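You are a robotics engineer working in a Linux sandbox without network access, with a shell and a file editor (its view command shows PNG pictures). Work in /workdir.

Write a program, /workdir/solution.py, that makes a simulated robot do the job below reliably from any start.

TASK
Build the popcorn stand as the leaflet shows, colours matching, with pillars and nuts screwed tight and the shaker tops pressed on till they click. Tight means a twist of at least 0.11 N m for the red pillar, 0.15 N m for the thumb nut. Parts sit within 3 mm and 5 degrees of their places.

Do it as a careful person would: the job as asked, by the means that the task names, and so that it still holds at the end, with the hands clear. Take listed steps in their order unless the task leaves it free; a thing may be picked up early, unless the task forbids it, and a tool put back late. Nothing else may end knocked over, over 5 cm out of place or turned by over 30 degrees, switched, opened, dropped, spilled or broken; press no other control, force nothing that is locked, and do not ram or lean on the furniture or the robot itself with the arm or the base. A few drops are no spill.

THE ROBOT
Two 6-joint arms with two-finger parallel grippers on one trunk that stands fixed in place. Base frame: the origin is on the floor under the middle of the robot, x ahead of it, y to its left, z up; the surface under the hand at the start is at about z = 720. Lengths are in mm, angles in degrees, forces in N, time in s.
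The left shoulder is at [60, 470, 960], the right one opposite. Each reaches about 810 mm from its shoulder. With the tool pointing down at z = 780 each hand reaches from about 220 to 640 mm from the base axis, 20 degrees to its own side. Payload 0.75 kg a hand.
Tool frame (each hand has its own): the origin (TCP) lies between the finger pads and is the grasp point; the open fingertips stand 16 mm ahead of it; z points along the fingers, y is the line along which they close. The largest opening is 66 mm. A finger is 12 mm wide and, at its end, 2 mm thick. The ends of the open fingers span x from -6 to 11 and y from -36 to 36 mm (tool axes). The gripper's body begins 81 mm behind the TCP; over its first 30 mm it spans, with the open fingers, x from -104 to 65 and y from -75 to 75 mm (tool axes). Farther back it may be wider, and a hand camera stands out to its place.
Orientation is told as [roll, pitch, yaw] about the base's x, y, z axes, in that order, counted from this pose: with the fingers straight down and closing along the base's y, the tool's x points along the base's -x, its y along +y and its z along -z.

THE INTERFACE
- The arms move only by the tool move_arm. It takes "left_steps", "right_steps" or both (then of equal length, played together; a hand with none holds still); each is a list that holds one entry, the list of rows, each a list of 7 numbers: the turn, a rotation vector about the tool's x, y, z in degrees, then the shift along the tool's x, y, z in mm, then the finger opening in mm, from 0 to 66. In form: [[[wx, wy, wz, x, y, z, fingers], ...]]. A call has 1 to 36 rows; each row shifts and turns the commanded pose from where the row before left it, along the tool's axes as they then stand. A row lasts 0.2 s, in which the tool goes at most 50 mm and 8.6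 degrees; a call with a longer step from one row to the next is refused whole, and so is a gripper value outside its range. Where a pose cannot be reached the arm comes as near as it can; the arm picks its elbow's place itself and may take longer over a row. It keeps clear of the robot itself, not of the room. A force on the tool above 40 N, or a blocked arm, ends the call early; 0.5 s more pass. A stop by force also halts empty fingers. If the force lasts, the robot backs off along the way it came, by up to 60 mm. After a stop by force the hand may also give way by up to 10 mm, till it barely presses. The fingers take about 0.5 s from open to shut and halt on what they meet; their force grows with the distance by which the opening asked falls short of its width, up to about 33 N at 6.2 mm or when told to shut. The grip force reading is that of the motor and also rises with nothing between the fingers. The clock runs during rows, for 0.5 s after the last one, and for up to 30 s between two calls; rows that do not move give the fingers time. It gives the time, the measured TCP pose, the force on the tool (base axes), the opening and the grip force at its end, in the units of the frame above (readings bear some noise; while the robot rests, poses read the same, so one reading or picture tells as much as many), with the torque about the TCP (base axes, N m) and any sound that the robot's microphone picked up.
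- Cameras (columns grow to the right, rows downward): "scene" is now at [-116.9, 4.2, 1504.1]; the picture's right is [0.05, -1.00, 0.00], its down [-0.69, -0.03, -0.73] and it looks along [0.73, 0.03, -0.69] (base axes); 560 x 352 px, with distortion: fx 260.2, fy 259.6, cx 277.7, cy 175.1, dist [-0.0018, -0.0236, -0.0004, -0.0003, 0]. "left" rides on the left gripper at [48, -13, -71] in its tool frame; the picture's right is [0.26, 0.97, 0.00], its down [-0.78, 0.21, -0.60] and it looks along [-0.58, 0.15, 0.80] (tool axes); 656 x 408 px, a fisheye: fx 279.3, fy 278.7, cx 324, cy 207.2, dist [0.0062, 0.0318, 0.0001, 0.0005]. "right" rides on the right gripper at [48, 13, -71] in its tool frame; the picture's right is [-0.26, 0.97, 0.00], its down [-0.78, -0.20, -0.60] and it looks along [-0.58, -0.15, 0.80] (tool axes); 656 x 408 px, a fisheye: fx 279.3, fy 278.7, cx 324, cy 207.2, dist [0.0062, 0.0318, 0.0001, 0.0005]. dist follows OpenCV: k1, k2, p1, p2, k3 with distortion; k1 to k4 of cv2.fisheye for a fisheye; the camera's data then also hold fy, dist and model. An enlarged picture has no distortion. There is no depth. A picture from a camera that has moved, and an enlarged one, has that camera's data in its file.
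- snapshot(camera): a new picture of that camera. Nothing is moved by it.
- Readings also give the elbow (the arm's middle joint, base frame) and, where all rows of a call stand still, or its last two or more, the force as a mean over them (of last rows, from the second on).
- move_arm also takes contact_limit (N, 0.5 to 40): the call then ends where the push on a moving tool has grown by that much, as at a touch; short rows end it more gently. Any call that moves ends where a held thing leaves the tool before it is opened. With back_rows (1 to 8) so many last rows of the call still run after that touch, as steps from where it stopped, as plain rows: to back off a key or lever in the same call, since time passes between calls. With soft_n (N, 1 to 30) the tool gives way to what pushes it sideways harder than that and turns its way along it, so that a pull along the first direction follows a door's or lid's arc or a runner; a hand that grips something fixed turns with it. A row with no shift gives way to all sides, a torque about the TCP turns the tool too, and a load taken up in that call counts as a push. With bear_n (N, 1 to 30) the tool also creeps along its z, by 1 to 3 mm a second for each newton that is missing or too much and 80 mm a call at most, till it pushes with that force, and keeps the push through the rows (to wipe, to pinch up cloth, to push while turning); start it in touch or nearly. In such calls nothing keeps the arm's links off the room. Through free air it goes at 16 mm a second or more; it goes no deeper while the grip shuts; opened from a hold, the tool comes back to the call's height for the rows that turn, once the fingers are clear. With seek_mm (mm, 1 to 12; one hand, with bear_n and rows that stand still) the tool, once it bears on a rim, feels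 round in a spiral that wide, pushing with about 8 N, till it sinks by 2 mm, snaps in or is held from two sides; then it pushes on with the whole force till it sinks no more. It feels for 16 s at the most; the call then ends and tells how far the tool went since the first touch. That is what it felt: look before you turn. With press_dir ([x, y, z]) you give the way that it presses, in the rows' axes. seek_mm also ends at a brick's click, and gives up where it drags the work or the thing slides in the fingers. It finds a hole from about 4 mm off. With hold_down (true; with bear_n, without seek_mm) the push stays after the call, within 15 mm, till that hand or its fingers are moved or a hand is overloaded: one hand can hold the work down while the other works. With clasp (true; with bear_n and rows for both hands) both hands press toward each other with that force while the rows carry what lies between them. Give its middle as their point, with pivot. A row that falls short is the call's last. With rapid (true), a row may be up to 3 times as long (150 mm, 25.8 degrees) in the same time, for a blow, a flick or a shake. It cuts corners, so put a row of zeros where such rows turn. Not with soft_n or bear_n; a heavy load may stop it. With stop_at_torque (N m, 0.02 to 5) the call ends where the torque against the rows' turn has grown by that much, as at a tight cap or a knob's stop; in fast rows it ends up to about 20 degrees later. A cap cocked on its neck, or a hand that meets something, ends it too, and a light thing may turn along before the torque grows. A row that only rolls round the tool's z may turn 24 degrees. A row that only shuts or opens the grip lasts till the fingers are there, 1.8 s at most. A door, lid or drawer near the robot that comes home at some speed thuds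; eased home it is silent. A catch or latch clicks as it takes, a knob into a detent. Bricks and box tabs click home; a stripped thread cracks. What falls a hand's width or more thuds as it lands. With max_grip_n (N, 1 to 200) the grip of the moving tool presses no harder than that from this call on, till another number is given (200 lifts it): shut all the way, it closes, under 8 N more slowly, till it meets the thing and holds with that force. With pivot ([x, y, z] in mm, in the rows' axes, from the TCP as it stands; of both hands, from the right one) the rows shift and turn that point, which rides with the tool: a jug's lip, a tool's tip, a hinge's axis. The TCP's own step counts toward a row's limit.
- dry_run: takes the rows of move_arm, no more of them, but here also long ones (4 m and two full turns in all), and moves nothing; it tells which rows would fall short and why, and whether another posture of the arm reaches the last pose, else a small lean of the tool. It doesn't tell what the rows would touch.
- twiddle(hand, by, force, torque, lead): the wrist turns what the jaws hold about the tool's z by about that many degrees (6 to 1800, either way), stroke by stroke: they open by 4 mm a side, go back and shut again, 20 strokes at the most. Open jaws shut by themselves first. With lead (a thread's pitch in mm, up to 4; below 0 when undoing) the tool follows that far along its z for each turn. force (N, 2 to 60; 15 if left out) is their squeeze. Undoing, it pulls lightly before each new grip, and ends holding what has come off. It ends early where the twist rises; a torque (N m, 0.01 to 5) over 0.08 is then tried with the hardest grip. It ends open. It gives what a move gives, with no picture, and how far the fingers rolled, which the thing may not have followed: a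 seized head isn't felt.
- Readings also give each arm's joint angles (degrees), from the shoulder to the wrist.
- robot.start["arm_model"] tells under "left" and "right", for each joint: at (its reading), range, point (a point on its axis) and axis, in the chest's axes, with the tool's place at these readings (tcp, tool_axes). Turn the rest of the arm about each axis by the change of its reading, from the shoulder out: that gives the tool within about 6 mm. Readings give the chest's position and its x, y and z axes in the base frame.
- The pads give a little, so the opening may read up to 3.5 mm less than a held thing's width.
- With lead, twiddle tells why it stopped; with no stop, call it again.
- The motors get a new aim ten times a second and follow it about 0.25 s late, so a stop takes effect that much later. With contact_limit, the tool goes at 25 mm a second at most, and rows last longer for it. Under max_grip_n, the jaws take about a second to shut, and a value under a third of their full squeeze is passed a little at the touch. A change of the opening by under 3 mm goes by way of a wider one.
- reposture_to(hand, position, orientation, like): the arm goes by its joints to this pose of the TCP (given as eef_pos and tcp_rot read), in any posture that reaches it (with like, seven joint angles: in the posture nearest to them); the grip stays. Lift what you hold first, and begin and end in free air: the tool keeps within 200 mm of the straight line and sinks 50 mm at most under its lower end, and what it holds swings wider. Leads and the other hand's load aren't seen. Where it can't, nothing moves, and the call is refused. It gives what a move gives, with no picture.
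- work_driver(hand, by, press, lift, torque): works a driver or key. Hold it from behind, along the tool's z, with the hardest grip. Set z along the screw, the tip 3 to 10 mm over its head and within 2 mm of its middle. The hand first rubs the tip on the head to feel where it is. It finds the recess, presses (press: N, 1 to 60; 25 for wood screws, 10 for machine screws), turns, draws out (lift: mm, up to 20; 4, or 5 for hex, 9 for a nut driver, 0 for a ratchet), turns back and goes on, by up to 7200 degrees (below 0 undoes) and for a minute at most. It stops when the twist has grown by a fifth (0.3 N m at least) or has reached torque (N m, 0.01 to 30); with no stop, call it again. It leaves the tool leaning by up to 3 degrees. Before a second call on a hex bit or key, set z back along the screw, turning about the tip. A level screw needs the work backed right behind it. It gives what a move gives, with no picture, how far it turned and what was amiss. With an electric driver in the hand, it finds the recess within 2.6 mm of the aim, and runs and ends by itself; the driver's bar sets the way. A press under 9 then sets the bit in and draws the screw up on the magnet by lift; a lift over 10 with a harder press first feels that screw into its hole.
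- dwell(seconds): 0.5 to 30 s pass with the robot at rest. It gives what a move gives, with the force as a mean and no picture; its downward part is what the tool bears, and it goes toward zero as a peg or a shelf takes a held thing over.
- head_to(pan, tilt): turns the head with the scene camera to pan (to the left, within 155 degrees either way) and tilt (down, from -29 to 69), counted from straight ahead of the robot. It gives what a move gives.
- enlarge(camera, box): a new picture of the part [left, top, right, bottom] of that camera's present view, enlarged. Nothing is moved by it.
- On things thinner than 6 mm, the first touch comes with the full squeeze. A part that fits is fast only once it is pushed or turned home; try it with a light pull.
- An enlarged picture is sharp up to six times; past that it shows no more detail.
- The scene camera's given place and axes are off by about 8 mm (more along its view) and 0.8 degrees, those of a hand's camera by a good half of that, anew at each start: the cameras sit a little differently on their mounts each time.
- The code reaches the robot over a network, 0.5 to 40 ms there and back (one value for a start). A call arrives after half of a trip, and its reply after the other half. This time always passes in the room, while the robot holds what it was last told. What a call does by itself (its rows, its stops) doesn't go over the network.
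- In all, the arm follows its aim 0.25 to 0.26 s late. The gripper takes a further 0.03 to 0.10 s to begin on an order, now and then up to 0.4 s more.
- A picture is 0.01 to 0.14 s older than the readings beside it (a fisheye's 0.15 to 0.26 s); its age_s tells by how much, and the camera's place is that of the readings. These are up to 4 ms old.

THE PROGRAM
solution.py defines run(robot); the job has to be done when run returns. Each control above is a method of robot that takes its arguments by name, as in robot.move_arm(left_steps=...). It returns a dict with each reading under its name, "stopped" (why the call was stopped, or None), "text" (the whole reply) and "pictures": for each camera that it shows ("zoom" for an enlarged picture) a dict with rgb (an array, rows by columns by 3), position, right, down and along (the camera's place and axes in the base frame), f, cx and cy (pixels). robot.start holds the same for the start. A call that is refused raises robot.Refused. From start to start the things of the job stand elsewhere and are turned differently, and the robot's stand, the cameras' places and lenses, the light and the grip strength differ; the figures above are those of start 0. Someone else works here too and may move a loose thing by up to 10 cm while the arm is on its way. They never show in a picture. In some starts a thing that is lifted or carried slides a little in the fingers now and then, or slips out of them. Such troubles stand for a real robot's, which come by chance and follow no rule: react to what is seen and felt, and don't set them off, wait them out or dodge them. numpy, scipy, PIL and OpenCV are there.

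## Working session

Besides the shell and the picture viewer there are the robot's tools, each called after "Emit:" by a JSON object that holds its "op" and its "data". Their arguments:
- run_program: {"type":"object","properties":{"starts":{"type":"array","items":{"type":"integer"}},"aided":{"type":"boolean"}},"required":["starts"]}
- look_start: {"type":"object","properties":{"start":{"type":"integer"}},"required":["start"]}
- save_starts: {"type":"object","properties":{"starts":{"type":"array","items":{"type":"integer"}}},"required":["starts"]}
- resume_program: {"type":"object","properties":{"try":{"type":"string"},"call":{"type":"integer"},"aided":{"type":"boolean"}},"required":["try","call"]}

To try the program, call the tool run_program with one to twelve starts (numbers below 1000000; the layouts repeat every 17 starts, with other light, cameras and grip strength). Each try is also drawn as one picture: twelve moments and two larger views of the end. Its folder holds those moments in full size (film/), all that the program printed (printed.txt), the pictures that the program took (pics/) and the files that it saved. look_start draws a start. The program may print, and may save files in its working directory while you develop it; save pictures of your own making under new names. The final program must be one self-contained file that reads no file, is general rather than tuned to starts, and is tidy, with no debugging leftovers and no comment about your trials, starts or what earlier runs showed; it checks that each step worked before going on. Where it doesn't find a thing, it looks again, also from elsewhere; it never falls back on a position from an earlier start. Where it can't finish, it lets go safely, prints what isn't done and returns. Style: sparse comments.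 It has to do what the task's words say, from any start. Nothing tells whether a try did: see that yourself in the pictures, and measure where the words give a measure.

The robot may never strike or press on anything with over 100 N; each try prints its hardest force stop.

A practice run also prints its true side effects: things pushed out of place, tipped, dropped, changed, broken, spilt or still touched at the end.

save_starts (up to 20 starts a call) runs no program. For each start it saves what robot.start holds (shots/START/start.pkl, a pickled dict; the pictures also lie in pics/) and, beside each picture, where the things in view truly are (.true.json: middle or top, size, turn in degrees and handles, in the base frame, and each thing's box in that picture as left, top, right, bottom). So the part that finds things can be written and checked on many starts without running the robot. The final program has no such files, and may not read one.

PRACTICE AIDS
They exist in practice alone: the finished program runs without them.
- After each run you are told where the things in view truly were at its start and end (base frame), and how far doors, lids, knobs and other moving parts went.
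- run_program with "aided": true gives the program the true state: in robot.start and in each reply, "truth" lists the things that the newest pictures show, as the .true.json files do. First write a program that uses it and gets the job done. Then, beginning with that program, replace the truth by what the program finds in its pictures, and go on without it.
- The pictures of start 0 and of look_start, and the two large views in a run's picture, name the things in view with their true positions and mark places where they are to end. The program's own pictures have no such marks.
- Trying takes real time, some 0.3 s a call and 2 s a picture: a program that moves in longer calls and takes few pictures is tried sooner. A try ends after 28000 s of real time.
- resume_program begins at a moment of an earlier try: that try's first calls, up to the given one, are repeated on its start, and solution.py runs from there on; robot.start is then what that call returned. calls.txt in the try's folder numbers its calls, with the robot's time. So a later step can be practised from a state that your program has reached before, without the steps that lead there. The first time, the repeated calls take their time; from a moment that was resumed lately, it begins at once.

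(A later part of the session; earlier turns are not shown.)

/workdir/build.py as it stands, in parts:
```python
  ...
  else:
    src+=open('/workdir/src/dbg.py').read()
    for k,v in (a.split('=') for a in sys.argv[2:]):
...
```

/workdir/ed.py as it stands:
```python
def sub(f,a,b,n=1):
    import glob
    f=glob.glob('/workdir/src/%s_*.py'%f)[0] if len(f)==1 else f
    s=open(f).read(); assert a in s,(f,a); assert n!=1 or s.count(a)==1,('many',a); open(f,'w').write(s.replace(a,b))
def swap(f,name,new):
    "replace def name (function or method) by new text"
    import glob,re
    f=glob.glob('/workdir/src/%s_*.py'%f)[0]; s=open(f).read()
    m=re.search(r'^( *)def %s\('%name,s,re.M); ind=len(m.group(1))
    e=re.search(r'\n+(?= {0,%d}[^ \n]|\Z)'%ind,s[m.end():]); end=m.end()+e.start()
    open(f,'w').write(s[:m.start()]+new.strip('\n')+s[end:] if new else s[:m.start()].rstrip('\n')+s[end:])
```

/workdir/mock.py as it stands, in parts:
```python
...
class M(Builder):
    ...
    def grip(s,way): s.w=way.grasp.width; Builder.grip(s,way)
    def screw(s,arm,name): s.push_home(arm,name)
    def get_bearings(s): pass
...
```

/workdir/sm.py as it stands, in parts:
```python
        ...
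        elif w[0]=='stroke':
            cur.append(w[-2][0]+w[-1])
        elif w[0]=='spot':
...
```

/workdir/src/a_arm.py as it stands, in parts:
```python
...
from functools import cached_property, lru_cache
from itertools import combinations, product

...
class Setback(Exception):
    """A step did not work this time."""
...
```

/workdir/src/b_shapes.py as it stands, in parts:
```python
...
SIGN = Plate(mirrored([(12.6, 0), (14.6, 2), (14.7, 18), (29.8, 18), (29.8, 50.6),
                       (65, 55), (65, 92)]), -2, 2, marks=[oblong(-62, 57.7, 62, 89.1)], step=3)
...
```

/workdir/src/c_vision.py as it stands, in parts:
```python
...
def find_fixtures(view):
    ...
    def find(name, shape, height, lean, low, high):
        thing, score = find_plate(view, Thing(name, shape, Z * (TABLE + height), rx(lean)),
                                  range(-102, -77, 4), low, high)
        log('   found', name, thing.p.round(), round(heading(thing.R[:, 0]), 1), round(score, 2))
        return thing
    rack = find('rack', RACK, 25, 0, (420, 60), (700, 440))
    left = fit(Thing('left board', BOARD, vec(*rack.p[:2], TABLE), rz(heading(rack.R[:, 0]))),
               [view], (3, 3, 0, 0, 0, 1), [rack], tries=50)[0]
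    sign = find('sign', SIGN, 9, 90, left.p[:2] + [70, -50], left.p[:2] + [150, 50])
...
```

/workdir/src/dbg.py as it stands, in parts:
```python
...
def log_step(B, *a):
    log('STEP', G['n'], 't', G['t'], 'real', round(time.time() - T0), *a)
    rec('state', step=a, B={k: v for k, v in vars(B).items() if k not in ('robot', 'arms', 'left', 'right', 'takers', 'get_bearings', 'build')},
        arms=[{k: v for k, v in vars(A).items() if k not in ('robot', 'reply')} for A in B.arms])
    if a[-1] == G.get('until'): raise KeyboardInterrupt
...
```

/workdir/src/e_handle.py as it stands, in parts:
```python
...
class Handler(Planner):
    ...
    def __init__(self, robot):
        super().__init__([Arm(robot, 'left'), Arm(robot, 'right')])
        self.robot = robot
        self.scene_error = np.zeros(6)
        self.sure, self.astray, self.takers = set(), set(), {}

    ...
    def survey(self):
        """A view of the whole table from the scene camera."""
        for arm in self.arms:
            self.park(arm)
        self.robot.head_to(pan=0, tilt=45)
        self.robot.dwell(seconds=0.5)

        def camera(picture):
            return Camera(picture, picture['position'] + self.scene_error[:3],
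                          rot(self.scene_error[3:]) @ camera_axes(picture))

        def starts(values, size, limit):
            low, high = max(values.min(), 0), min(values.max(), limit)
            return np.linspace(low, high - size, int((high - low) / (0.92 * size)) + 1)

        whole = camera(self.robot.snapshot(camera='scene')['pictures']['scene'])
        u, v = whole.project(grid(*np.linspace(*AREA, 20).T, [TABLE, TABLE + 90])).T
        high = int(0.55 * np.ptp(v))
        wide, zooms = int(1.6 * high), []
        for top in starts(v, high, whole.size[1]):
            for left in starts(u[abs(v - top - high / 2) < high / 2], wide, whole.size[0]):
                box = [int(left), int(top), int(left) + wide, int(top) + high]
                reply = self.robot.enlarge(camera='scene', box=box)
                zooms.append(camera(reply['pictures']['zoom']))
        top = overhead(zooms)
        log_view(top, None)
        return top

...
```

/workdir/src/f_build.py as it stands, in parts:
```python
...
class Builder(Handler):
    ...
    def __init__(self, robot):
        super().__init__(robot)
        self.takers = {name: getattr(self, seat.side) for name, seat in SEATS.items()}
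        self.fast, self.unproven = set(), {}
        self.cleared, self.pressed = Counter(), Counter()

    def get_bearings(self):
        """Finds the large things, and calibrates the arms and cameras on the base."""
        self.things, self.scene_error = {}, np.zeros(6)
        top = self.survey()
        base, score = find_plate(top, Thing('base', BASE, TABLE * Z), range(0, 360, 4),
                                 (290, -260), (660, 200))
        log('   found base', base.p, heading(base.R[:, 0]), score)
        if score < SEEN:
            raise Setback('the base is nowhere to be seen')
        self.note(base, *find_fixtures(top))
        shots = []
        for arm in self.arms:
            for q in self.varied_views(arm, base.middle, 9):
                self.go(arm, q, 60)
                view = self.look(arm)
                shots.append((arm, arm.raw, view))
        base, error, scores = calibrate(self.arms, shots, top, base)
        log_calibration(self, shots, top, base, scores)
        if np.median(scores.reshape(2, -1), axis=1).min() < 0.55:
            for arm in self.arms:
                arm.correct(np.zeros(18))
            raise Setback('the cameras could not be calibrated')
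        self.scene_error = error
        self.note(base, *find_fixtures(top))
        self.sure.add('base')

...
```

```bash
cd /workdir && python - <<'E'
from ed import *
sub('c','''round(score, 2))
        return thing
''','''round(score, 2))
        if score < 0.3 and shape is not SIGN:
            raise Setback(f'the {name} is nowhere to be seen')
        return thing
''')
sub('a','from itertools import combinations, product','from itertools import combinations, cycle, product')
sub('e','''        self.scene_error = np.zeros(6)
''','''        self.pan, self.scene_error = 0, np.zeros(6)
''')
sub('e','head_to(pan=0,','head_to(pan=self.pan,')
sub('f','''        self.cleared, self.pressed = Counter(), Counter()
''','''        self.cleared, self.pressed = Counter(), Counter()
        self.pans = cycle((0, -6, 6))
''')
sub('f','''        self.things, self.scene_error = {}, np.zeros(6)
''','''        self.things, self.pan, self.scene_error = {}, next(self.pans), np.zeros(6)
''')
sub('/workdir/src/dbg.py',"'takers', ","'takers', 'pans', ")
E
python build.py final && python lint.py; export OMP_NUM_THREADS=1 OPENBLAS_NUM_THREADS=1
sed -e 's/^    def screw(s,arm,name): s.push_home(arm,name)/    def stroke(s,arm): Builder.stroke(s,arm); s.k=getattr(s,"k",0)+1; arm.torque=Z*0.06*(s.k%5); return s.k%5>1/' -e 's/^    def review.*//' mock.py > mock2.py; time python mock2.py 3 -v | grep -v -e insert -e "on seat" | cut -c1-150 | head -40
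```

```text
long lines []
2117 lines
unused def run
unused global run
   found rack [550. 295. 745.] -90.0 1
   found sign [660. 295. 728.] -90.5 1
   found right board [ 548. -303.  721.] -90.1 1
   found leaflet [693.  -4. 723.] -90.1 1
   hidden right nut
  shift yellow top ('right', np.float64(0.0), array([ 340., -290.,  728.]), 0)
  shift blue top ('right', np.float64(0.1), array([ 520., -395.,  737.]), 0)
  drag right 25 of 25
  shift left pillar ('left', np.float64(8.4), array([267.,  75., 771.]), 0)
  stroke [11 11 11 11 11 11 11 11 11] T 1.1
  stroke [17 17 17 17 17 17 17 17 17] T 1.6
  shift right pillar ('left', np.float64(0.9), array([ 267., -145.,  771.]), 0)
  stroke [23 23 23 23 23 23 23 23 23] T 2.2
  stroke [11 11 11 11 11 11 11 11 11 11 11 11 11 11 11 11 11 11] T 0.8
  stroke [17 17 17 17 17 17 17 17 17 17 17 17 17 17 17 17 17 17] T 1.2
  stroke [23 23 23 23 23 23 23 23 23 23 23 23 23 23 23 23 23 23] T 1.6
  shift right nut None
  shift sign ('left', np.float64(4.1), array([325., 280., 729.]), 0)
  shift right nut ('left', np.float64(2.9), array([460., -65., 730.]), 0)
  stroke [11 11 11 11 11 11 11 11 11 11 11 11 11 11 11 11 11 11] T 0.8
  stroke [17 17 17 17 17 17 17 17 17 17 17 17 17 17 17 17 17 17] T 1.2
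  stroke [23 23 23 23 23 23 23 23 23 23 23 23 23 23 23 23 23 23] T 1.6
  shift red tub ('right', np.float64(1.5), array([ 460., -290.,  772.]), 0)
  shift blue shaker ('right', np.float64(8.7), array([ 445., -305.,  762.]), 0)
  shift red shaker ('right', np.float64(2.8), array([ 445., -305.,  762.]), 0)
  doubtful set()
L 3 cpu 32 robot 912
     shift yellow top ('right', (0.0), ([ 340., -290.,  728.]), 0)
     shift blue top ('right', (0.1), ([ 520., -395.,  737.]), 0)
     drag right 25 of 25
     shift left pillar ('left', (8.4), ([267.,  75., 771.]), 0)
     shift right pillar ('left', (0.9), ([ 267., -145.,  771.]), 0)
     shift right nut None
     shift sign ('left', (4.1), ([325., 280., 729.]), 0)
     shift right nut ('left', (2.9), ([460., -65., 730.]), 0)
     shift red tub ('right', (1.5), ([ 460., -290.,  772.]), 0)
     shift blue shaker ('right', (8.7), ([ 445., -305.,  762.]), 0)
     shift red shaker ('right', (2.8), ([ 445., -305.,  762.]), 0)
real	0m36.846s
user	0m33.554s
sys	0m0.557s
```

```bash
cd /workdir && python build.py dev most=10 && python -c "import solution" && rm -f log.txt rec.pkl && rm -rf src_bak_042 && cp -r src src_bak_042; df -h /workdir | tail -1; du -sh runs
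```

```text
2227 lines
/dev/vda        252G  6.8G   75G   9% /
4.9G	runs
```

Emit:
{"op": "run_program", "data": {"starts": [1037,1038,1039,1040,1042,1046,1049,1051,1052,1053]}}

```text
start 1037: the program ran to its end; ended at 1607 s after 1344 calls; force stops 0; side effects: none; picture: runs/042_start1037/film.png
truly, at the start (base frame, mm): popcorn stand base middle [538.0, 49.0, 736.0], turned 1.0 degrees; tub rack middle [558.0, 295.0, 749.0], turned -90.0 degrees; popcorn sign middle [658.0, 295.0, 775.0], turned -90.0 degrees; blue striped popcorn tub middle [726.0, -474.0, 744.0], turned -147.0 degrees; salt shaker middle [416.0, -237.0, 762.0], turned -173.0 degrees; yellow striped popcorn tub middle [655.0, -281.0, 772.0], turned 4.0 degrees; cheese shaker middle [477.0, -412.0, 762.0], turned 116.0 degrees; red striped popcorn tub middle [557.0, -227.0, 772.0], turned 54.0 degrees; chilli shaker middle [466.0, -326.0, 762.0], turned 165.0 degrees; red pillar middle [351.0, 369.0, 751.0], turned -157.0 degrees; thumb nut middle [369.0, -39.0, 730.0], turned 14.0 degrees; red pillar middle [383.0, 186.0, 751.0], turned -100.0 degrees; thumb nut middle [393.0, 311.0, 730.0], turned 114.0 degrees; blue shaker top middle [358.0, -339.0, 728.0], turned -114.0 degrees; yellow shaker top middle [311.0, -141.0, 728.0], turned -127.0 degrees; red shaker top middle [526.0, -303.0, 737.0], turned -15.0 degrees
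truly, at the end (base frame, mm): popcorn stand base middle [314.0, -27.0, 736.0], turned -98.0 degrees; tub rack middle [343.0, -32.0, 788.0], turned -98.0 degrees; popcorn sign middle [377.0, -37.0, 820.0], turned -98.0 degrees; blue striped popcorn tub middle [345.0, 35.0, 783.0], turned -94.0 degrees; salt shaker middle [271.0, 46.0, 765.0], turned -103.0 degrees; yellow striped popcorn tub middle [335.0, -31.0, 783.0], turned 55.0 degrees; cheese shaker middle [261.0, -19.0, 765.0], turned 4.0 degrees; red striped popcorn tub middle [325.0, -95.0, 783.0], turned 74.0 degrees; chilli shaker middle [251.0, -84.0, 765.0], turned -164.0 degrees; thumb nut middle [318.0, -148.0, 802.0], turned 132.0 degrees; red pillar middle [318.0, -148.0, 771.0], turned 62.0 degrees; thumb nut middle [353.0, 87.0, 802.0], turned 173.0 degrees; blue shaker top middle [271.0, 46.0, 796.0], turned -72.0 degrees; yellow shaker top middle [261.0, -19.0, 796.0], turned -146.0 degrees; red shaker top middle [251.0, -84.0, 796.0], turned 27.0 degrees
t 1606.5 []

start 1038: the program ran to its end; ended at 1572 s after 1241 calls; force stops 0; side effects: none; picture: runs/042_start1038/film.png
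truly, at the start (base frame, mm): popcorn stand base middle [439.0, -8.0, 736.0], turned -145.0 degrees; tub rack middle [558.0, 295.0, 749.0], turned -90.0 degrees; popcorn sign middle [658.0, 295.0, 775.0], turned -90.0 degrees; blue striped popcorn tub middle [673.0, -264.0, 772.0], turned 14.0 degrees; salt shaker middle [796.0, -381.0, 753.0], turned -94.0 degrees; yellow striped popcorn tub middle [592.0, -271.0, 772.0], turned 1.0 degrees; cheese shaker middle [500.0, -421.0, 762.0], turned -88.0 degrees; red striped popcorn tub middle [462.0, -323.0, 772.0], turned 178.0 degrees; chilli shaker middle [504.0, -195.0, 762.0], turned -59.0 degrees; red pillar middle [360.0, 204.0, 732.0], turned 104.0 degrees; thumb nut middle [461.0, 394.0, 739.0], turned 133.0 degrees; red pillar middle [357.0, 408.0, 751.0], turned -155.0 degrees; thumb nut middle [424.0, 455.0, 730.0], turned 57.0 degrees; blue shaker top middle [630.0, -475.0, 728.0], turned 58.0 degrees; yellow shaker top middle [330.0, -317.0, 728.0], turned 119.0 degrees; red shaker top middle [398.0, -227.0, 734.0], turned -81.0 degrees
truly, at the end (base frame, mm): popcorn stand base middle [316.0, -26.0, 736.0], turned -91.0 degrees; tub rack middle [346.0, -27.0, 788.0], turned -91.0 degrees; popcorn sign middle [380.0, -28.0, 820.0], turned -90.0 degrees; blue striped popcorn tub middle [338.0, 37.0, 783.0], turned 44.0 degrees; salt shaker middle [264.0, 41.0, 765.0], turned 0.0 degrees; yellow striped popcorn tub middle [339.0, -27.0, 783.0], turned 38.0 degrees; cheese shaker middle [263.0, -25.0, 765.0], turned 81.0 degrees; red striped popcorn tub middle [337.0, -95.0, 783.0], turned -157.0 degrees; chilli shaker middle [263.0, -91.0, 765.0], turned -9.0 degrees; red pillar middle [337.0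, -145.0, 771.0], turned 23.0 degrees; thumb nut middle [337.0, -145.0, 802.0], turned 140.0 degrees; thumb nut middle [339.0, 93.0, 802.0], turned 60.0 degrees; blue shaker top middle [264.0, 41.0, 796.0], turned 124.0 degrees; yellow shaker top middle [263.0, -25.0, 796.0], turned 173.0 degrees; red shaker top middle [263.0, -91.0, 796.0], turned -54.0 degrees
t 1571.6 []

start 1039: the program ran to its end; ended at 1736 s after 1411 calls; force stops 0; side effects: none; picture: runs/042_start1039/film.png
truly, at the start (base frame, mm): popcorn stand base middle [531.0, 7.0, 736.0], turned -91.0 degrees; tub rack middle [558.0, 295.0, 749.0], turned -90.0 degrees; popcorn sign middle [658.0, 295.0, 775.0], turned -90.0 degrees; blue striped popcorn tub middle [723.0, -287.0, 763.0], turned -23.0 degrees; salt shaker middle [669.0, -422.0, 762.0], turned -82.0 degrees; yellow striped popcorn tub middle [615.0, -294.0, 772.0], turned -12.0 degrees; cheese shaker middle [564.0, -494.0, 753.0], turned 172.0 degrees; red striped popcorn tub middle [304.0, -331.0, 763.0], turned -135.0 degrees; chilli shaker middle [314.0, -58.0, 753.0], turned 57.0 degrees; red pillar middle [387.0, 314.0, 751.0], turned 28.0 degrees; thumb nut middle [436.0, 291.0, 739.0], turned -100.0 degrees; red pillar middle [376.0, 182.0, 751.0], turned -166.0 degrees; thumb nut middle [479.0, 481.0, 730.0], turned -145.0 degrees; blue shaker top middle [399.0, 33.0, 728.0], turned 160.0 degrees; yellow shaker top middle [556.0, -191.0, 737.0], turned -133.0 degrees; red shaker top middle [313.0, -194.0, 728.0], turned -95.0 degrees
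truly, at the end (base frame, mm): popcorn stand base middle [316.0, -24.0, 736.0], turned -92.0 degrees; tub rack middle [346.0, -26.0, 788.0], turned -92.0 degrees; popcorn sign middle [380.0, -28.0, 820.0], turned -91.0 degrees; blue striped popcorn tub middle [341.0, 42.0, 783.0], turned -162.0 degrees; salt shaker middle [266.0, 43.0, 765.0], turned 166.0 degrees; yellow striped popcorn tub middle [339.0, -26.0, 783.0], turned 25.0 degrees; cheese shaker middle [264.0, -22.0, 765.0], turned -90.0 degrees; red striped popcorn tub middle [336.0, -90.0, 783.0], turned 93.0 degrees; chilli shaker middle [260.0, -88.0, 765.0], turned 46.0 degrees; thumb nut middle [334.0, -144.0, 802.0], turned 86.0 degrees; red pillar middle [334.0, -144.0, 771.0], turned 4.0 degrees; thumb nut middle [343.0, 94.0, 802.0], turned -129.0 degrees; blue shaker top middle [266.0, 43.0, 796.0], turned 172.0 degrees; yellow shaker top middle [264.0, -22.0, 796.0], turned -94.0 degrees; red shaker top middle [260.0, -88.0, 796.0], turned -116.0 degrees
t 1735.8 ['1312 a place is out of reach']

start 1040: the program ran to its end; ended at 1815 s after 1462 calls; force stops 1, the hardest at 40 N; side effects: none; picture: runs/042_start1040/film.png
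truly, at the start (base frame, mm): popcorn stand base middle [509.0, -6.0, 736.0], turned -97.0 degrees; tub rack middle [558.0, 295.0, 749.0], turned -90.0 degrees; popcorn sign middle [658.0, 295.0, 775.0], turned -90.0 degrees; blue striped popcorn tub middle [463.0, -295.0, 772.0], turned -126.0 degrees; salt shaker middle [770.0, -264.0, 753.0], turned -21.0 degrees; yellow striped popcorn tub middle [597.0, -220.0, 772.0], turned 23.0 degrees; cheese shaker middle [613.0, -344.0, 762.0], turned 126.0 degrees; red striped popcorn tub middle [731.0, -504.0, 763.0], turned -149.0 degrees; chilli shaker middle [649.0, -84.0, 753.0], turned 102.0 degrees; red pillar middle [517.0, 463.0, 733.0], turned 178.0 degrees; thumb nut middle [368.0, 416.0, 730.0], turned -97.0 degrees; red pillar middle [371.0, 166.0, 751.0], turned 53.0 degrees; blue shaker top middle [420.0, -211.0, 737.0], turned -177.0 degrees; yellow shaker top middle [332.0, -95.0, 728.0], turned -14.0 degrees; red shaker top middle [420.0, -433.0, 734.0], turned -44.0 degrees; green parts board middle [550.0, -305.0, 724.0], turned -90.0 degrees
truly, at the end (base frame, mm): popcorn stand base middle [310.0, -22.0, 736.0], turned -96.0 degrees; tub rack middle [340.0, -27.0, 788.0], turned -96.0 degrees; popcorn sign middle [374.0, -31.0, 820.0], turned -96.0 degrees; blue striped popcorn tub middle [339.0, 39.0, 783.0], turned -95.0 degrees; salt shaker middle [264.0, 50.0, 765.0], turned 83.0 degrees; yellow striped popcorn tub middle [332.0, -24.0, 783.0], turned 52.0 degrees; cheese shaker middle [258.0, -16.0, 765.0], turned -161.0 degrees; red striped popcorn tub middle [325.0, -92.0, 783.0], turned -144.0 degrees; chilli shaker middle [251.0, -82.0, 765.0], turned 66.0 degrees; red pillar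 middle [345.0, 94.0, 771.0], turned 171.0 degrees; thumb nut middle [345.0, 94.0, 802.0], turned -106.0 degrees; red pillar middle [320.0, -143.0, 771.0], turned -84.0 degrees; thumb nut middle [320.0, -143.0, 802.0], turned -90.0 degrees; blue shaker top middle [264.0, 50.0, 796.0], turned -154.0 degrees; yellow shaker top middle [258.0, -16.0, 796.0], turned -71.0 degrees; red shaker top middle [251.0, -82.0, 796.0], turned 42.0 degrees
t 1814.8 []

start 1042: the program ran to its end; ended at 1696 s after 1399 calls; force stops 0; side effects: none; picture: runs/042_start1042/film.png
truly, at the start (base frame, mm): popcorn stand base middle [331.0, -117.0, 736.0], turned -4.0 degrees; tub rack middle [558.0, 195.0, 749.0], turned -90.0 degrees; popcorn sign middle [658.0, 195.0, 775.0], turned -90.0 degrees; blue striped popcorn tub middle [757.0, -377.0, 763.0], turned -59.0 degrees; salt shaker middle [538.0, -602.0, 739.0], turned 6.0 degrees; yellow striped popcorn tub middle [521.0, -462.0, 772.0], turned -170.0 degrees; cheese shaker middle [736.0, -461.0, 753.0], turned -102.0 degrees; red striped popcorn tub middle [614.0, -138.0, 763.0], turned 31.0 degrees; chilli shaker middle [435.0, -299.0, 762.0], turned -20.0 degrees; red pillar middle [390.0, 124.0, 751.0], turned 155.0 degrees; thumb nut middle [608.0, 33.0, 730.0], turned 5.0 degrees; red pillar middle [436.0, 30.0, 751.0], turned 176.0 degrees; thumb nut middle [363.0, 273.0, 730.0], turned -119.0 degrees; blue shaker top middle [420.0, -569.0, 728.0], turned 36.0 degrees; yellow shaker top middle [731.0, -530.0, 728.0], turned 122.0 degrees; red shaker top middle [294.0, -439.0, 728.0], turned 137.0 degrees
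truly, at the end (base frame, mm): popcorn stand base middle [312.0, -18.0, 736.0], turned -92.0 degrees; tub rack middle [341.0, -20.0, 788.0], turned -92.0 degrees; popcorn sign middle [375.0, -21.0, 820.0], turned -92.0 degrees; blue striped popcorn tub middle [335.0, 47.0, 783.0], turned 41.0 degrees; salt shaker middle [261.0, 50.0, 765.0], turned 163.0 degrees; yellow striped popcorn tub middle [333.0, -20.0, 783.0], turned -110.0 degrees; cheese shaker middle [259.0, -16.0, 765.0], turned -104.0 degrees; red striped popcorn tub middle [331.0, -85.0, 783.0], turned 48.0 degrees; chilli shaker middle [256.0, -83.0, 765.0], turned 18.0 degrees; thumb nut middle [330.0, -137.0, 802.0], turned 170.0 degrees; red pillar middle [330.0, -137.0, 771.0], turned 15.0 degrees; thumb nut middle [337.0, 100.0, 802.0], turned -75.0 degrees; blue shaker top middle [261.0, 50.0, 796.0], turned 103.0 degrees; yellow shaker top middle [259.0, -16.0, 796.0], turned -102.0 degrees; red shaker top middle [256.0, -83.0, 796.0], turned -176.0 degrees
t 1695.8 []

start 1046: the program ran to its end; ended at 1766 s after 1481 calls; force stops 0; side effects: none; picture: runs/042_start1046/film.png
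truly, at the start (base frame, mm): popcorn stand base middle [443.0, 8.0, 736.0], turned -175.0 degrees; tub rack middle [558.0, 295.0, 749.0], turned -90.0 degrees; popcorn sign middle [658.0, 295.0, 775.0], turned -90.0 degrees; blue striped popcorn tub middle [496.0, -393.0, 772.0], turned -20.0 degrees; salt shaker middle [557.0, -501.0, 753.0], turned 16.0 degrees; yellow striped popcorn tub middle [624.0, -186.0, 772.0], turned 30.0 degrees; cheese shaker middle [365.0, -141.0, 753.0], turned 165.0 degrees; red striped popcorn tub middle [781.0, -267.0, 763.0], turned 177.0 degrees; chilli shaker middle [632.0, 44.0, 753.0], turned 61.0 degrees; red pillar middle [365.0, 265.0, 732.0], turned -93.0 degrees; thumb nut middle [377.0, 170.0, 730.0], turned -95.0 degrees; red pillar middle [430.0, 422.0, 760.0], turned 58.0 degrees; thumb nut middle [450.0, 237.0, 739.0], turned -27.0 degrees; blue shaker top middle [453.0, -147.0, 728.0], turned -169.0 degrees; yellow shaker top middle [471.0, -207.0, 737.0], turned 93.0 degrees; red shaker top middle [403.0, -300.0, 735.0], turned 116.0 degrees
truly, at the end (base frame, mm): popcorn stand base middle [334.0, -30.0, 736.0], turned -88.0 degrees; tub rack middle [365.0, -29.0, 788.0], turned -88.0 degrees; popcorn sign middle [399.0, -29.0, 820.0], turned -88.0 degrees; blue striped popcorn tub middle [355.0, 36.0, 783.0], turned 28.0 degrees; salt shaker middle [279.0, 35.0, 765.0], turned 116.0 degrees; yellow striped popcorn tub middle [358.0, -29.0, 783.0], turned 63.0 degrees; cheese shaker middle [282.0, -31.0, 765.0], turned -172.0 degrees; red striped popcorn tub middle [360.0, -95.0, 783.0], turned 25.0 degrees; chilli shaker middle [283.0, -98.0, 765.0], turned 33.0 degrees; red pillar middle [360.0,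 -149.0, 771.0], turned 148.0 degrees; thumb nut middle [360.0, -149.0, 802.0], turned 7.0 degrees; thumb nut middle [353.0, 89.0, 802.0], turned -36.0 degrees; blue shaker top middle [279.0, 35.0, 796.0], turned -157.0 degrees; yellow shaker top middle [282.0, -31.0, 796.0], turned 104.0 degrees; red shaker top middle [283.0, -98.0, 796.0], turned 112.0 degrees
t 1766.5 ['97 the yellow shaker is no longer where it was', '1102 right hand out of reach, approached as far as the arm can', '1419 the red top has swung round in the fingers']

start 1049: the program ran to its end; ended at 1649 s after 1364 calls; force stops 0; side effects: none; picture: runs/042_start1049/film.png
truly, at the start (base frame, mm): popcorn stand base middle [445.0, -16.0, 736.0], turned 94.0 degrees; tub rack middle [558.0, 295.0, 749.0], turned -90.0 degrees; popcorn sign middle [658.0, 295.0, 775.0], turned -90.0 degrees; blue striped popcorn tub middle [777.0, -424.0, 763.0], turned -16.0 degrees; salt shaker middle [310.0, -255.0, 753.0], turned -116.0 degrees; yellow striped popcorn tub middle [582.0, -223.0, 772.0], turned -117.0 degrees; cheese shaker middle [605.0, -351.0, 762.0], turned 120.0 degrees; red striped popcorn tub middle [741.0, -245.0, 745.0], turned -73.0 degrees; chilli shaker middle [480.0, -235.0, 762.0], turned 17.0 degrees; red pillar middle [479.0, 480.0, 751.0], turned -58.0 degrees; thumb nut middle [364.0, 230.0, 730.0], turned 168.0 degrees; red pillar middle [398.0, 464.0, 751.0], turned -27.0 degrees; thumb nut middle [457.0, 280.0, 739.0], turned 32.0 degrees; blue shaker top middle [396.0, -195.0, 733.0], turned 75.0 degrees; yellow shaker top middle [626.0, -110.0, 728.0], turned -12.0 degrees; red shaker top middle [297.0, -353.0, 728.0], turned -35.0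 degrees
truly, at the end (base frame, mm): popcorn stand base middle [315.0, -20.0, 736.0], turned -92.0 degrees; tub rack middle [344.0, -21.0, 788.0], turned -92.0 degrees; popcorn sign middle [378.0, -23.0, 820.0], turned -91.0 degrees; blue striped popcorn tub middle [337.0, 45.0, 783.0], turned 4.0 degrees; salt shaker middle [264.0, 47.0, 765.0], turned -38.0 degrees; yellow striped popcorn tub middle [336.0, -19.0, 783.0], turned -77.0 degrees; cheese shaker middle [262.0, -18.0, 765.0], turned 7.0 degrees; red striped popcorn tub middle [333.0, -86.0, 783.0], turned -45.0 degrees; chilli shaker middle [260.0, -84.0, 765.0], turned 85.0 degrees; red pillar middle [340.0, 98.0, 771.0], turned -1.0 degrees; thumb nut middle [333.0, -140.0, 802.0], turned 157.0 degrees; red pillar middle [333.0, -140.0, 771.0], turned 170.0 degrees; thumb nut middle [340.0, 98.0, 802.0], turned 75.0 degrees; blue shaker top middle [264.0, 47.0, 796.0], turned 81.0 degrees; yellow shaker top middle [262.0, -18.0, 796.0], turned -50.0 degrees; red shaker top middle [260.0, -84.0, 796.0], turned 43.0 degrees
t 1649.4 []

start 1051: the program ran to its end; ended at 1674 s after 1404 calls; force stops 0; side effects: none; picture: runs/042_start1051/film.png
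truly, at the start (base frame, mm): popcorn stand base middle [557.0, -3.0, 736.0], turned -85.0 degrees; tub rack middle [558.0, 295.0, 749.0], turned -90.0 degrees; popcorn sign middle [658.0, 295.0, 775.0], turned -90.0 degrees; blue striped popcorn tub middle [789.0, -388.0, 763.0], turned -41.0 degrees; salt shaker middle [641.0, -285.0, 762.0], turned 178.0 degrees; yellow striped popcorn tub middle [632.0, -203.0, 772.0], turned 29.0 degrees; cheese shaker middle [581.0, -482.0, 753.0], turned -157.0 degrees; red striped popcorn tub middle [320.0, -306.0, 763.0], turned -126.0 degrees; chilli shaker middle [456.0, -209.0, 762.0], turned 2.0 degrees; red pillar middle [450.0, 479.0, 751.0], turned -1.0 degrees; thumb nut middle [395.0, 184.0, 730.0], turned -54.0 degrees; red pillar middle [363.0, 300.0, 751.0], turned 64.0 degrees; thumb nut middle [378.0, -37.0, 730.0], turned 7.0 degrees; blue shaker top middle [552.0, -411.0, 737.0], turned -33.0 degrees; yellow shaker top middle [463.0, -490.0, 728.0], turned -113.0 degrees; red shaker top middle [475.0, -313.0, 737.0], turned 103.0 degrees
truly, at the end (base frame, mm): popcorn stand base middle [309.0, -20.0, 736.0], turned -93.0 degrees; tub rack middle [340.0, -22.0, 788.0], turned -94.0 degrees; popcorn sign middle [374.0, -25.0, 820.0], turned -93.0 degrees; blue striped popcorn tub middle [335.0, 45.0, 783.0], turned 82.0 degrees; salt shaker middle [260.0, 50.0, 765.0], turned 14.0 degrees; yellow striped popcorn tub middle [332.0, -20.0, 783.0], turned 64.0 degrees; cheese shaker middle [257.0, -17.0, 765.0], turned -50.0 degrees; red striped popcorn tub middle [328.0, -87.0, 783.0], turned -11.0 degrees; chilli shaker middle [254.0, -82.0, 765.0], turned 18.0 degrees; thumb nut middle [338.0,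 98.0, 802.0], turned -38.0 degrees; red pillar middle [325.0, -140.0, 771.0], turned -139.0 degrees; thumb nut middle [325.0, -140.0, 802.0], turned 133.0 degrees; blue shaker top middle [260.0, 50.0, 796.0], turned 32.0 degrees; yellow shaker top middle [257.0, -17.0, 796.0], turned -9.0 degrees; red shaker top middle [254.0, -82.0, 796.0], turned 150.0 degrees
t 1674.2 ['1303 the yellow top has swung round in the fingers']

start 1052: the program ran to its end; ended at 1891 s after 1536 calls; force stops 0; side effects: none; picture: runs/042_start1052/film.png
truly, at the start (base frame, mm): popcorn stand base middle [553.0, -88.0, 736.0], turned -92.0 degrees; tub rack middle [556.0, 200.0, 749.0], turned -90.0 degrees; popcorn sign middle [657.0, 200.0, 775.0], turned -90.0 degrees; blue striped popcorn tub middle [724.0, -584.0, 763.0], turned -104.0 degrees; salt shaker middle [734.0, -407.0, 753.0], turned -23.0 degrees; yellow striped popcorn tub middle [285.0, -332.0, 763.0], turned 44.0 degrees; cheese shaker middle [618.0, -412.0, 762.0], turned 52.0 degrees; red striped popcorn tub middle [365.0, -312.0, 745.0], turned -56.0 degrees; chilli shaker middle [614.0, -286.0, 762.0], turned -30.0 degrees; red pillar middle [393.0, 309.0, 751.0], turned 171.0 degrees; thumb nut middle [419.0, 45.0, 730.0], turned -70.0 degrees; red pillar middle [433.0, 162.0, 760.0], turned -98.0 degrees; thumb nut middle [375.0, 98.0, 730.0], turned 117.0 degrees; blue shaker top middle [393.0, -600.0, 728.0], turned 180.0 degrees; yellow shaker top middle [522.0, -432.0, 737.0], turned -78.0 degrees; red shaker top middle [307.0, -112.0, 728.0], turned 86.0 degrees
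truly, at the end (base frame, mm): popcorn stand base middle [320.0, -43.0, 736.0], turned -93.0 degrees; tub rack middle [349.0, -44.0, 788.0], turned -93.0 degrees; popcorn sign middle [383.0, -46.0, 820.0], turned -93.0 degrees; blue striped popcorn tub middle [344.0, 21.0, 783.0], turned -40.0 degrees; salt shaker middle [271.0, 26.0, 765.0], turned 106.0 degrees; yellow striped popcorn tub middle [341.0, -45.0, 783.0], turned 59.0 degrees; cheese shaker middle [267.0, -40.0, 765.0], turned -19.0 degrees; red striped popcorn tub middle [338.0, -111.0, 783.0], turned -98.0 degrees; chilli shaker middle [264.0, -107.0, 765.0], turned -72.0 degrees; thumb nut middle [336.0, -163.0, 802.0], turned 109.0 degrees; red pillar middle [336.0, -163.0, 771.0], turned 99.0 degrees; thumb nut middle [347.0, 75.0, 802.0], turned 167.0 degrees; blue shaker top middle [271.0, 26.0, 796.0], turned -85.0 degrees; yellow shaker top middle [267.0, -40.0, 796.0], turned 17.0 degrees; red shaker top middle [264.0, -107.0, 796.0], turned 124.0 degrees
t 1890.7 ['1215 the red shaker is no longer where it was', '1232 a place is out of reach', '1242 a place is out of reach', '1255 a place is out of reach', '1268 a place is out of reach', '1285 a place is out of reach']

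start 1053: the program ran to its end; ended at 1982 s after 1565 calls; force stops 1, the hardest at 40 N; side effects: none; picture: runs/042_start1053/film.png
truly, at the start (base frame, mm): popcorn stand base middle [475.0, -12.0, 736.0], turned -6.0 degrees; tub rack middle [558.0, 295.0, 749.0], turned -90.0 degrees; popcorn sign middle [658.0, 295.0, 775.0], turned -90.0 degrees; blue striped popcorn tub middle [768.0, -367.0, 763.0], turned 90.0 degrees; salt shaker middle [355.0, -338.0, 753.0], turned 32.0 degrees; yellow striped popcorn tub middle [512.0, -358.0, 772.0], turned 137.0 degrees; cheese shaker middle [447.0, -480.0, 753.0], turned -116.0 degrees; red striped popcorn tub middle [682.0, -347.0, 772.0], turned 175.0 degrees; chilli shaker middle [324.0, -195.0, 753.0], turned -87.0 degrees; red pillar middle [470.0, 412.0, 760.0], turned 131.0 degrees; thumb nut middle [430.0, 468.0, 730.0], turned -52.0 degrees; red pillar middle [356.0, 395.0, 732.0], turned -95.0 degrees; thumb nut middle [408.0, 162.0, 735.0], turned 114.0 degrees; blue shaker top middle [606.0, -354.0, 737.0], turned 131.0 degrees; yellow shaker top middle [622.0, -151.0, 728.0], turned 96.0 degrees; red shaker top middle [595.0, -428.0, 737.0], turned 80.0 degrees
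truly, at the end (base frame, mm): popcorn stand base middle [320.0, -22.0, 736.0], turned -93.0 degrees; tub rack middle [350.0, -24.0, 788.0], turned -93.0 degrees; popcorn sign middle [384.0, -26.0, 820.0], turned -93.0 degrees; blue striped popcorn tub middle [345.0, 44.0, 783.0], turned -11.0 degrees; salt shaker middle [270.0, 47.0, 765.0], turned 79.0 degrees; yellow striped popcorn tub middle [342.0, -24.0, 783.0], turned -177.0 degrees; cheese shaker middle [267.0, -19.0, 765.0], turned -19.0 degrees; red striped popcorn tub middle [339.0, -90.0, 783.0], turned -146.0 degrees; chilli shaker middle [264.0, -85.0, 765.0], turned -11.0 degrees; thumb nut middle [347.0, 96.0, 802.0], turned -6.0 degrees; red pillar middle [336.0, -142.0, 771.0], turned 59.0 degrees; thumb nut middle [336.0, -142.0, 802.0], turned -57.0 degrees; blue shaker top middle [270.0, 47.0, 796.0], turned 159.0 degrees; yellow shaker top middle [267.0, -19.0, 796.0], turned -136.0 degrees; red shaker top middle [264.0, -85.0, 796.0], turned 140.0 degrees
t 1982.5 ['139 the fingers did not shut on the right nut', '165 the fingers did not shut on the right nut', '191 the hand does not get to the right nut', '718 the fingers did not shut on the right nut', '1023 the sign is not home and fast', '1052 the sign is not home and fast']
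```

```bash
cd /workdir; sed -i "s/            cur.append(w\[-2\]\[0\]+w\[-1\])/            cur.append(w[-2][0]+w[-1]+'\/%d'%len(re.findall(r'-?\\\\d+',l.split(']')[0])))/" sm.py; python sm.py 042 | sed -E 's/@[0-9]+//g' | cut -c1-1700
```

```text
== runs/042_start1037
get_bearings 0 | take_stock 76 | place_base 88 shift(yellow top) shift(right nut) ?160:red tub 0.15 e-1 drag stop174 drag ?197:right pillar 0.44 e-1 | left pillar 218 T2.3/9 | right pillar 327 shift(right pillar) peck2 T2.4/5 | rack 478 seat 0.9 (1 0 -1) a5.7 | left nut 528 T2.2/18 | right nut 669 T2.5/17 | sign 820 | blue tub 882 shift(blue tub) shift(blue tub) | yellow tub 994 | red tub 1041 | blue shaker 1090 | yellow shaker 1136 | red shaker 1177 | blue top 1215 | yellow top 1251 | red top 1293 | review 1337 doubtful set() | retire 1343 | END 1344 1606.5 2967 MB 313 cpu 124
== runs/042_start1038
get_bearings 0 | take_stock 79 ?91:right pillar 0.49 e-1 | place_base 91 shift(red top) drag | left pillar 153 T2.8/4 | right pillar 256 ?264:right pillar 0.45 e-1 shift(right pillar) T2.5/5 | rack 391 peck2 | left nut 450 T2.2/18 | right nut 584 shift(right nut) T2.7/5 | sign 732 seat 0.62 (3 0 0) a1.0 | blue tub 793 shift(blue tub) | yellow tub 865 | red tub 912 | blue shaker 958 shift(blue shaker) | yellow shaker 1024 | red shaker 1064 | blue top 1106 | yellow top 1147 | red top 1188 | review 1237 doubtful set() | retire 1240 | END 1241 1571.6 2893 MB 313 cpu 100
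== runs/042_start1039
get_bearings 0 | take_stock 81 | place_base 93 shift(red top) shift(red shaker) shift(blue top) drag | left pillar 214 peck2 T2.5/5 | right pillar 342 shift(right pillar) T2.6/4 | rack 478 peck4 | left nut 560 T2.6/11 | right nut 701 shift(right nut) T2.4/16 | sign 886 | blue tub 951 shift(blue tub) seat 0.66 (1 3 -1) a0.9 | yellow tub 1028 | red tub 1073 | blue shaker 1118 shift(blue shaker) | yellow shaker 1185 | red shaker 1227 | blue top 1263 | yellow top 1304 **1312 a place is out of reach | yellow top 1312 | red top 1363 | review 1407 doubtful set() | retire 1410 | END 1411 1735.8 3293 MB 316 cpu 127
== runs/042_start1040
get_bearings 0 | take_stock 75 ?87:right nut 0.44 e-1 | place_base 87 shift(yellow top) shift(blue top) ?161:right nut 0.34 e-1 ?161:right nut 0.42 e-1 drag | left pillar 185 shift(left pillar) T2.4/6 | right pillar 321 shift(right pillar) T2.0/9 | rack 456 | left nut 506 T2.5/15 | right nut 646 ?656:right nut 0.25 e-1 ?668:right nut 0.43 e-1 ?668:right nut 0.43 e-1 ?671:right nut 0.33 e-1 stop672 shift(right nut)! shift(sign) shift(right nut) T2.4/8 | sign 878 seat 0.89 (5 -0 9) a6.6 | blue tub 949 | yellow tub 993 | red tub 1046 shift(red tub) | blue shaker 1126 shift(blue shaker) ?1162:red top 0.45 e-1 | yellow shaker 1196 | red shaker 1237 shift(red shaker) ?1277:red top 0.39 e-1 | blue top 1318 | yellow top 1364 | red top 1411 | review 1454 doubtful set() | retire 1461 | END 1462 1814.8 3223 MB 316 cpu 173
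== runs/042_start1042
get_bearings 0 | take_stock 75 | place_base 87 shift(left pillar) shift(right pillar) drag | left pillar 175 T2.2/9 | right pillar 279 T2.5/7 | rack 384 | left nut 441 T2.6/10 | right nut 586 shift(right nut) shift(right nut) T2.6/17 | sign 787 | blue tub 849 shift(blue tub) | yellow tub 935 | red tub 981 | blue shaker 1027 shift(blue shaker) shift(blue shaker) | yellow shaker 1130 shift(yellow shaker) | red shaker 1199 | blue top 1233 | yellow top 1268 shift(yellow top) | red top 1343 | review 1388 doubtful set() | retire 1398 | END 1399 1695.8 3177 MB 314 cpu 118
== runs/042_start1046
get_bearings 0 | take_stock 79 | place_base 91 shift(yellow shaker) **97 the yellow shaker is no longer where it was | place_base 97 shift(yellow shaker) shift(right nut) shift(blue top) drag drag | left pillar 274 T1.8/9 | right pillar 379 shift(right pillar) T2.2/9 | rack 528 | left nut 577 T2.6/15 | right nut 715 T2.3/18 | sign 854 drag peck3 | blue tub 975 | yellow tub 1027 | red tub 1073 shift(red tub) **1102 right hand out of reach, approached as far as the arm can | red tub 1102 | blue shaker 1155 | yellow shaker 1193 | red shaker 1232 shift(red shaker) | blue top 1311 | yellow top 1361 | red top 1400 **1419 the red top has swung round in the fingers | red top 1430 | review 1473 doubtful set() | retire 1480 | END 1481 1766.5 3088 MB 314 cpu 125
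== runs/042_start1049
get_bearings 0 | take_stock 80 | place_base 92 shift(blue top) drag | left pillar 155 T2.5/5 | right pillar 259 shift(right pillar) T2.5/4 | rack 398 | left nut 450 T2.6/7 | right nut 579 shift(right nut) T2.5/12 | sign 754 peck2 | blue tub 830 shift(blue tub) ?865:yellow top 0.42 e-1 | yellow tub 911 ?914:yellow top 0.43 e-1 | red tub 961 shift(red tub) shift(red tub) | blue shaker 1078 | yellow shaker 1118 peck2 | red shaker 1169 | blue top 1211 | yellow top 1247 shift(yellow top) | red top 1322 seat 0.8 (3 -0 3) a0.0 | review 1357 doubtful set() | retire 1363 | END 1364 1649.4 3169 MB 314 cpu 125
== runs/042_start1051
get_bearings 0 | take_stock 79 | place_base 91 shift(right nut) drag stop151 drag drag | left pillar 226 T2.5/4 | right pillar 332 shift(right pillar) T2.8/4 | rack 473 seat 0.87 (1 -0 -1) a5.5 | left nut 531 T2.5/11 | right nut 676 T2.4/7 | sign 817 | blue tub 882 shift(blue tub) | yellow tub 968 | red tub 1022 | blue shaker 1072 shift(blue shaker) | yellow shaker 1148 | red shaker 1193 | blue top 1237 | yellow top 1283 **1303 the yellow top has swung round in the fingers | yellow top 1317 | red top 1361 | review 1400 doubtful set() | retire 1403 | END 1404 1674.2 2967 MB 310 cpu 102
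== runs/042_start1052
get_bearings 0 | take_stock 77 | place_base 89 shift(red top) shift(left nut) shift(right nut) drag | left pillar 215 T2.5/4 | right pillar 315 shift(right pillar) T2.8/4 | rack 453 | left nut 500 T2.5/16 | right nut 632 T2.5/15 | sign 768 drag seat 0.87 (-2 0 0) a3.3 | blue tub 869 shift(blue tub) | yellow tub 956 seat 0.77 (-1 -1 4) a2.7 | red tub 1003 shift(red tub) | blue shaker 1079 shift(blue shaker) seat 0.79 (-1 1 3) a0.4 | yellow shaker 1157 | red shaker 1205 **1215 the red shaker is no longer where it was | red shaker 1215 **1232 a place is out of reach | red shaker 1232 **1242 a place is out of reach | red shaker 1242 **1255 a place is out of reach | red shaker 1255 **1268 a place is out of reach | red shaker 1268 **1285 a place is out of reach | red shaker 1288 shift(red shaker) | blue top 1368 | yellow top 1405 | red top 1449 | review 1499 doubtful {'sign'} | sign 1509 seat 0.93 (1 0 8) a13.0 seat 0.9 (-2 0 -1) a5.3 | retire 1535 | END 1536 1890.7 3591 MB 316 cpu 178
== runs/042_start1053
get_bearings 0 | take_stock 79 ?91:right pillar 0.49 e-1 | place_base 91 shift(red shaker) shift(right nut) **139 the fingers did not shut on the right nut | place_base 142 shift(right nut) **165 the fingers did not shut on the right nut | place_base 168 shift(right nut) stop185 **191 the hand does not get to the right nut | place_base 191 drag | left pillar 234 T1.9/9 | right pillar 340 ?349:right pillar 0.46 e-1 shift(right pillar) peck2 T2.3/9 | rack 512 | left nut 563 T2.5/14 | right nut 694 shift(right nut) **718 the fingers did not shut on the right nut | right nut 721 shift(right nut) shift(right nut) shift(right nut) T2.4/18 | sign 960 seat 0.9 (5 -0 1) a6.4 **1023 the sign is not home and fast | sign 1023 seat 0.87 (-5 0 1) a6.0 seat 0.93 (5 -0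 0) a1.8 **1052 the sign is not home and fast | sign 1052 | blue tub 1062 shift(blue tub) | yellow tub 1141 | red tub 1190 | blue shaker 1236 | yellow shaker 1278 | red shaker 1317 | blue top 1352 ?1355:blue top 0.01 e-1 shift(blue top) | yellow top 1440 shift(yellow top) | red top 1518 | review 1561 doubtful set() | retire 1564 | END 1565 1982.5 3440 MB 314 cpu 160
```

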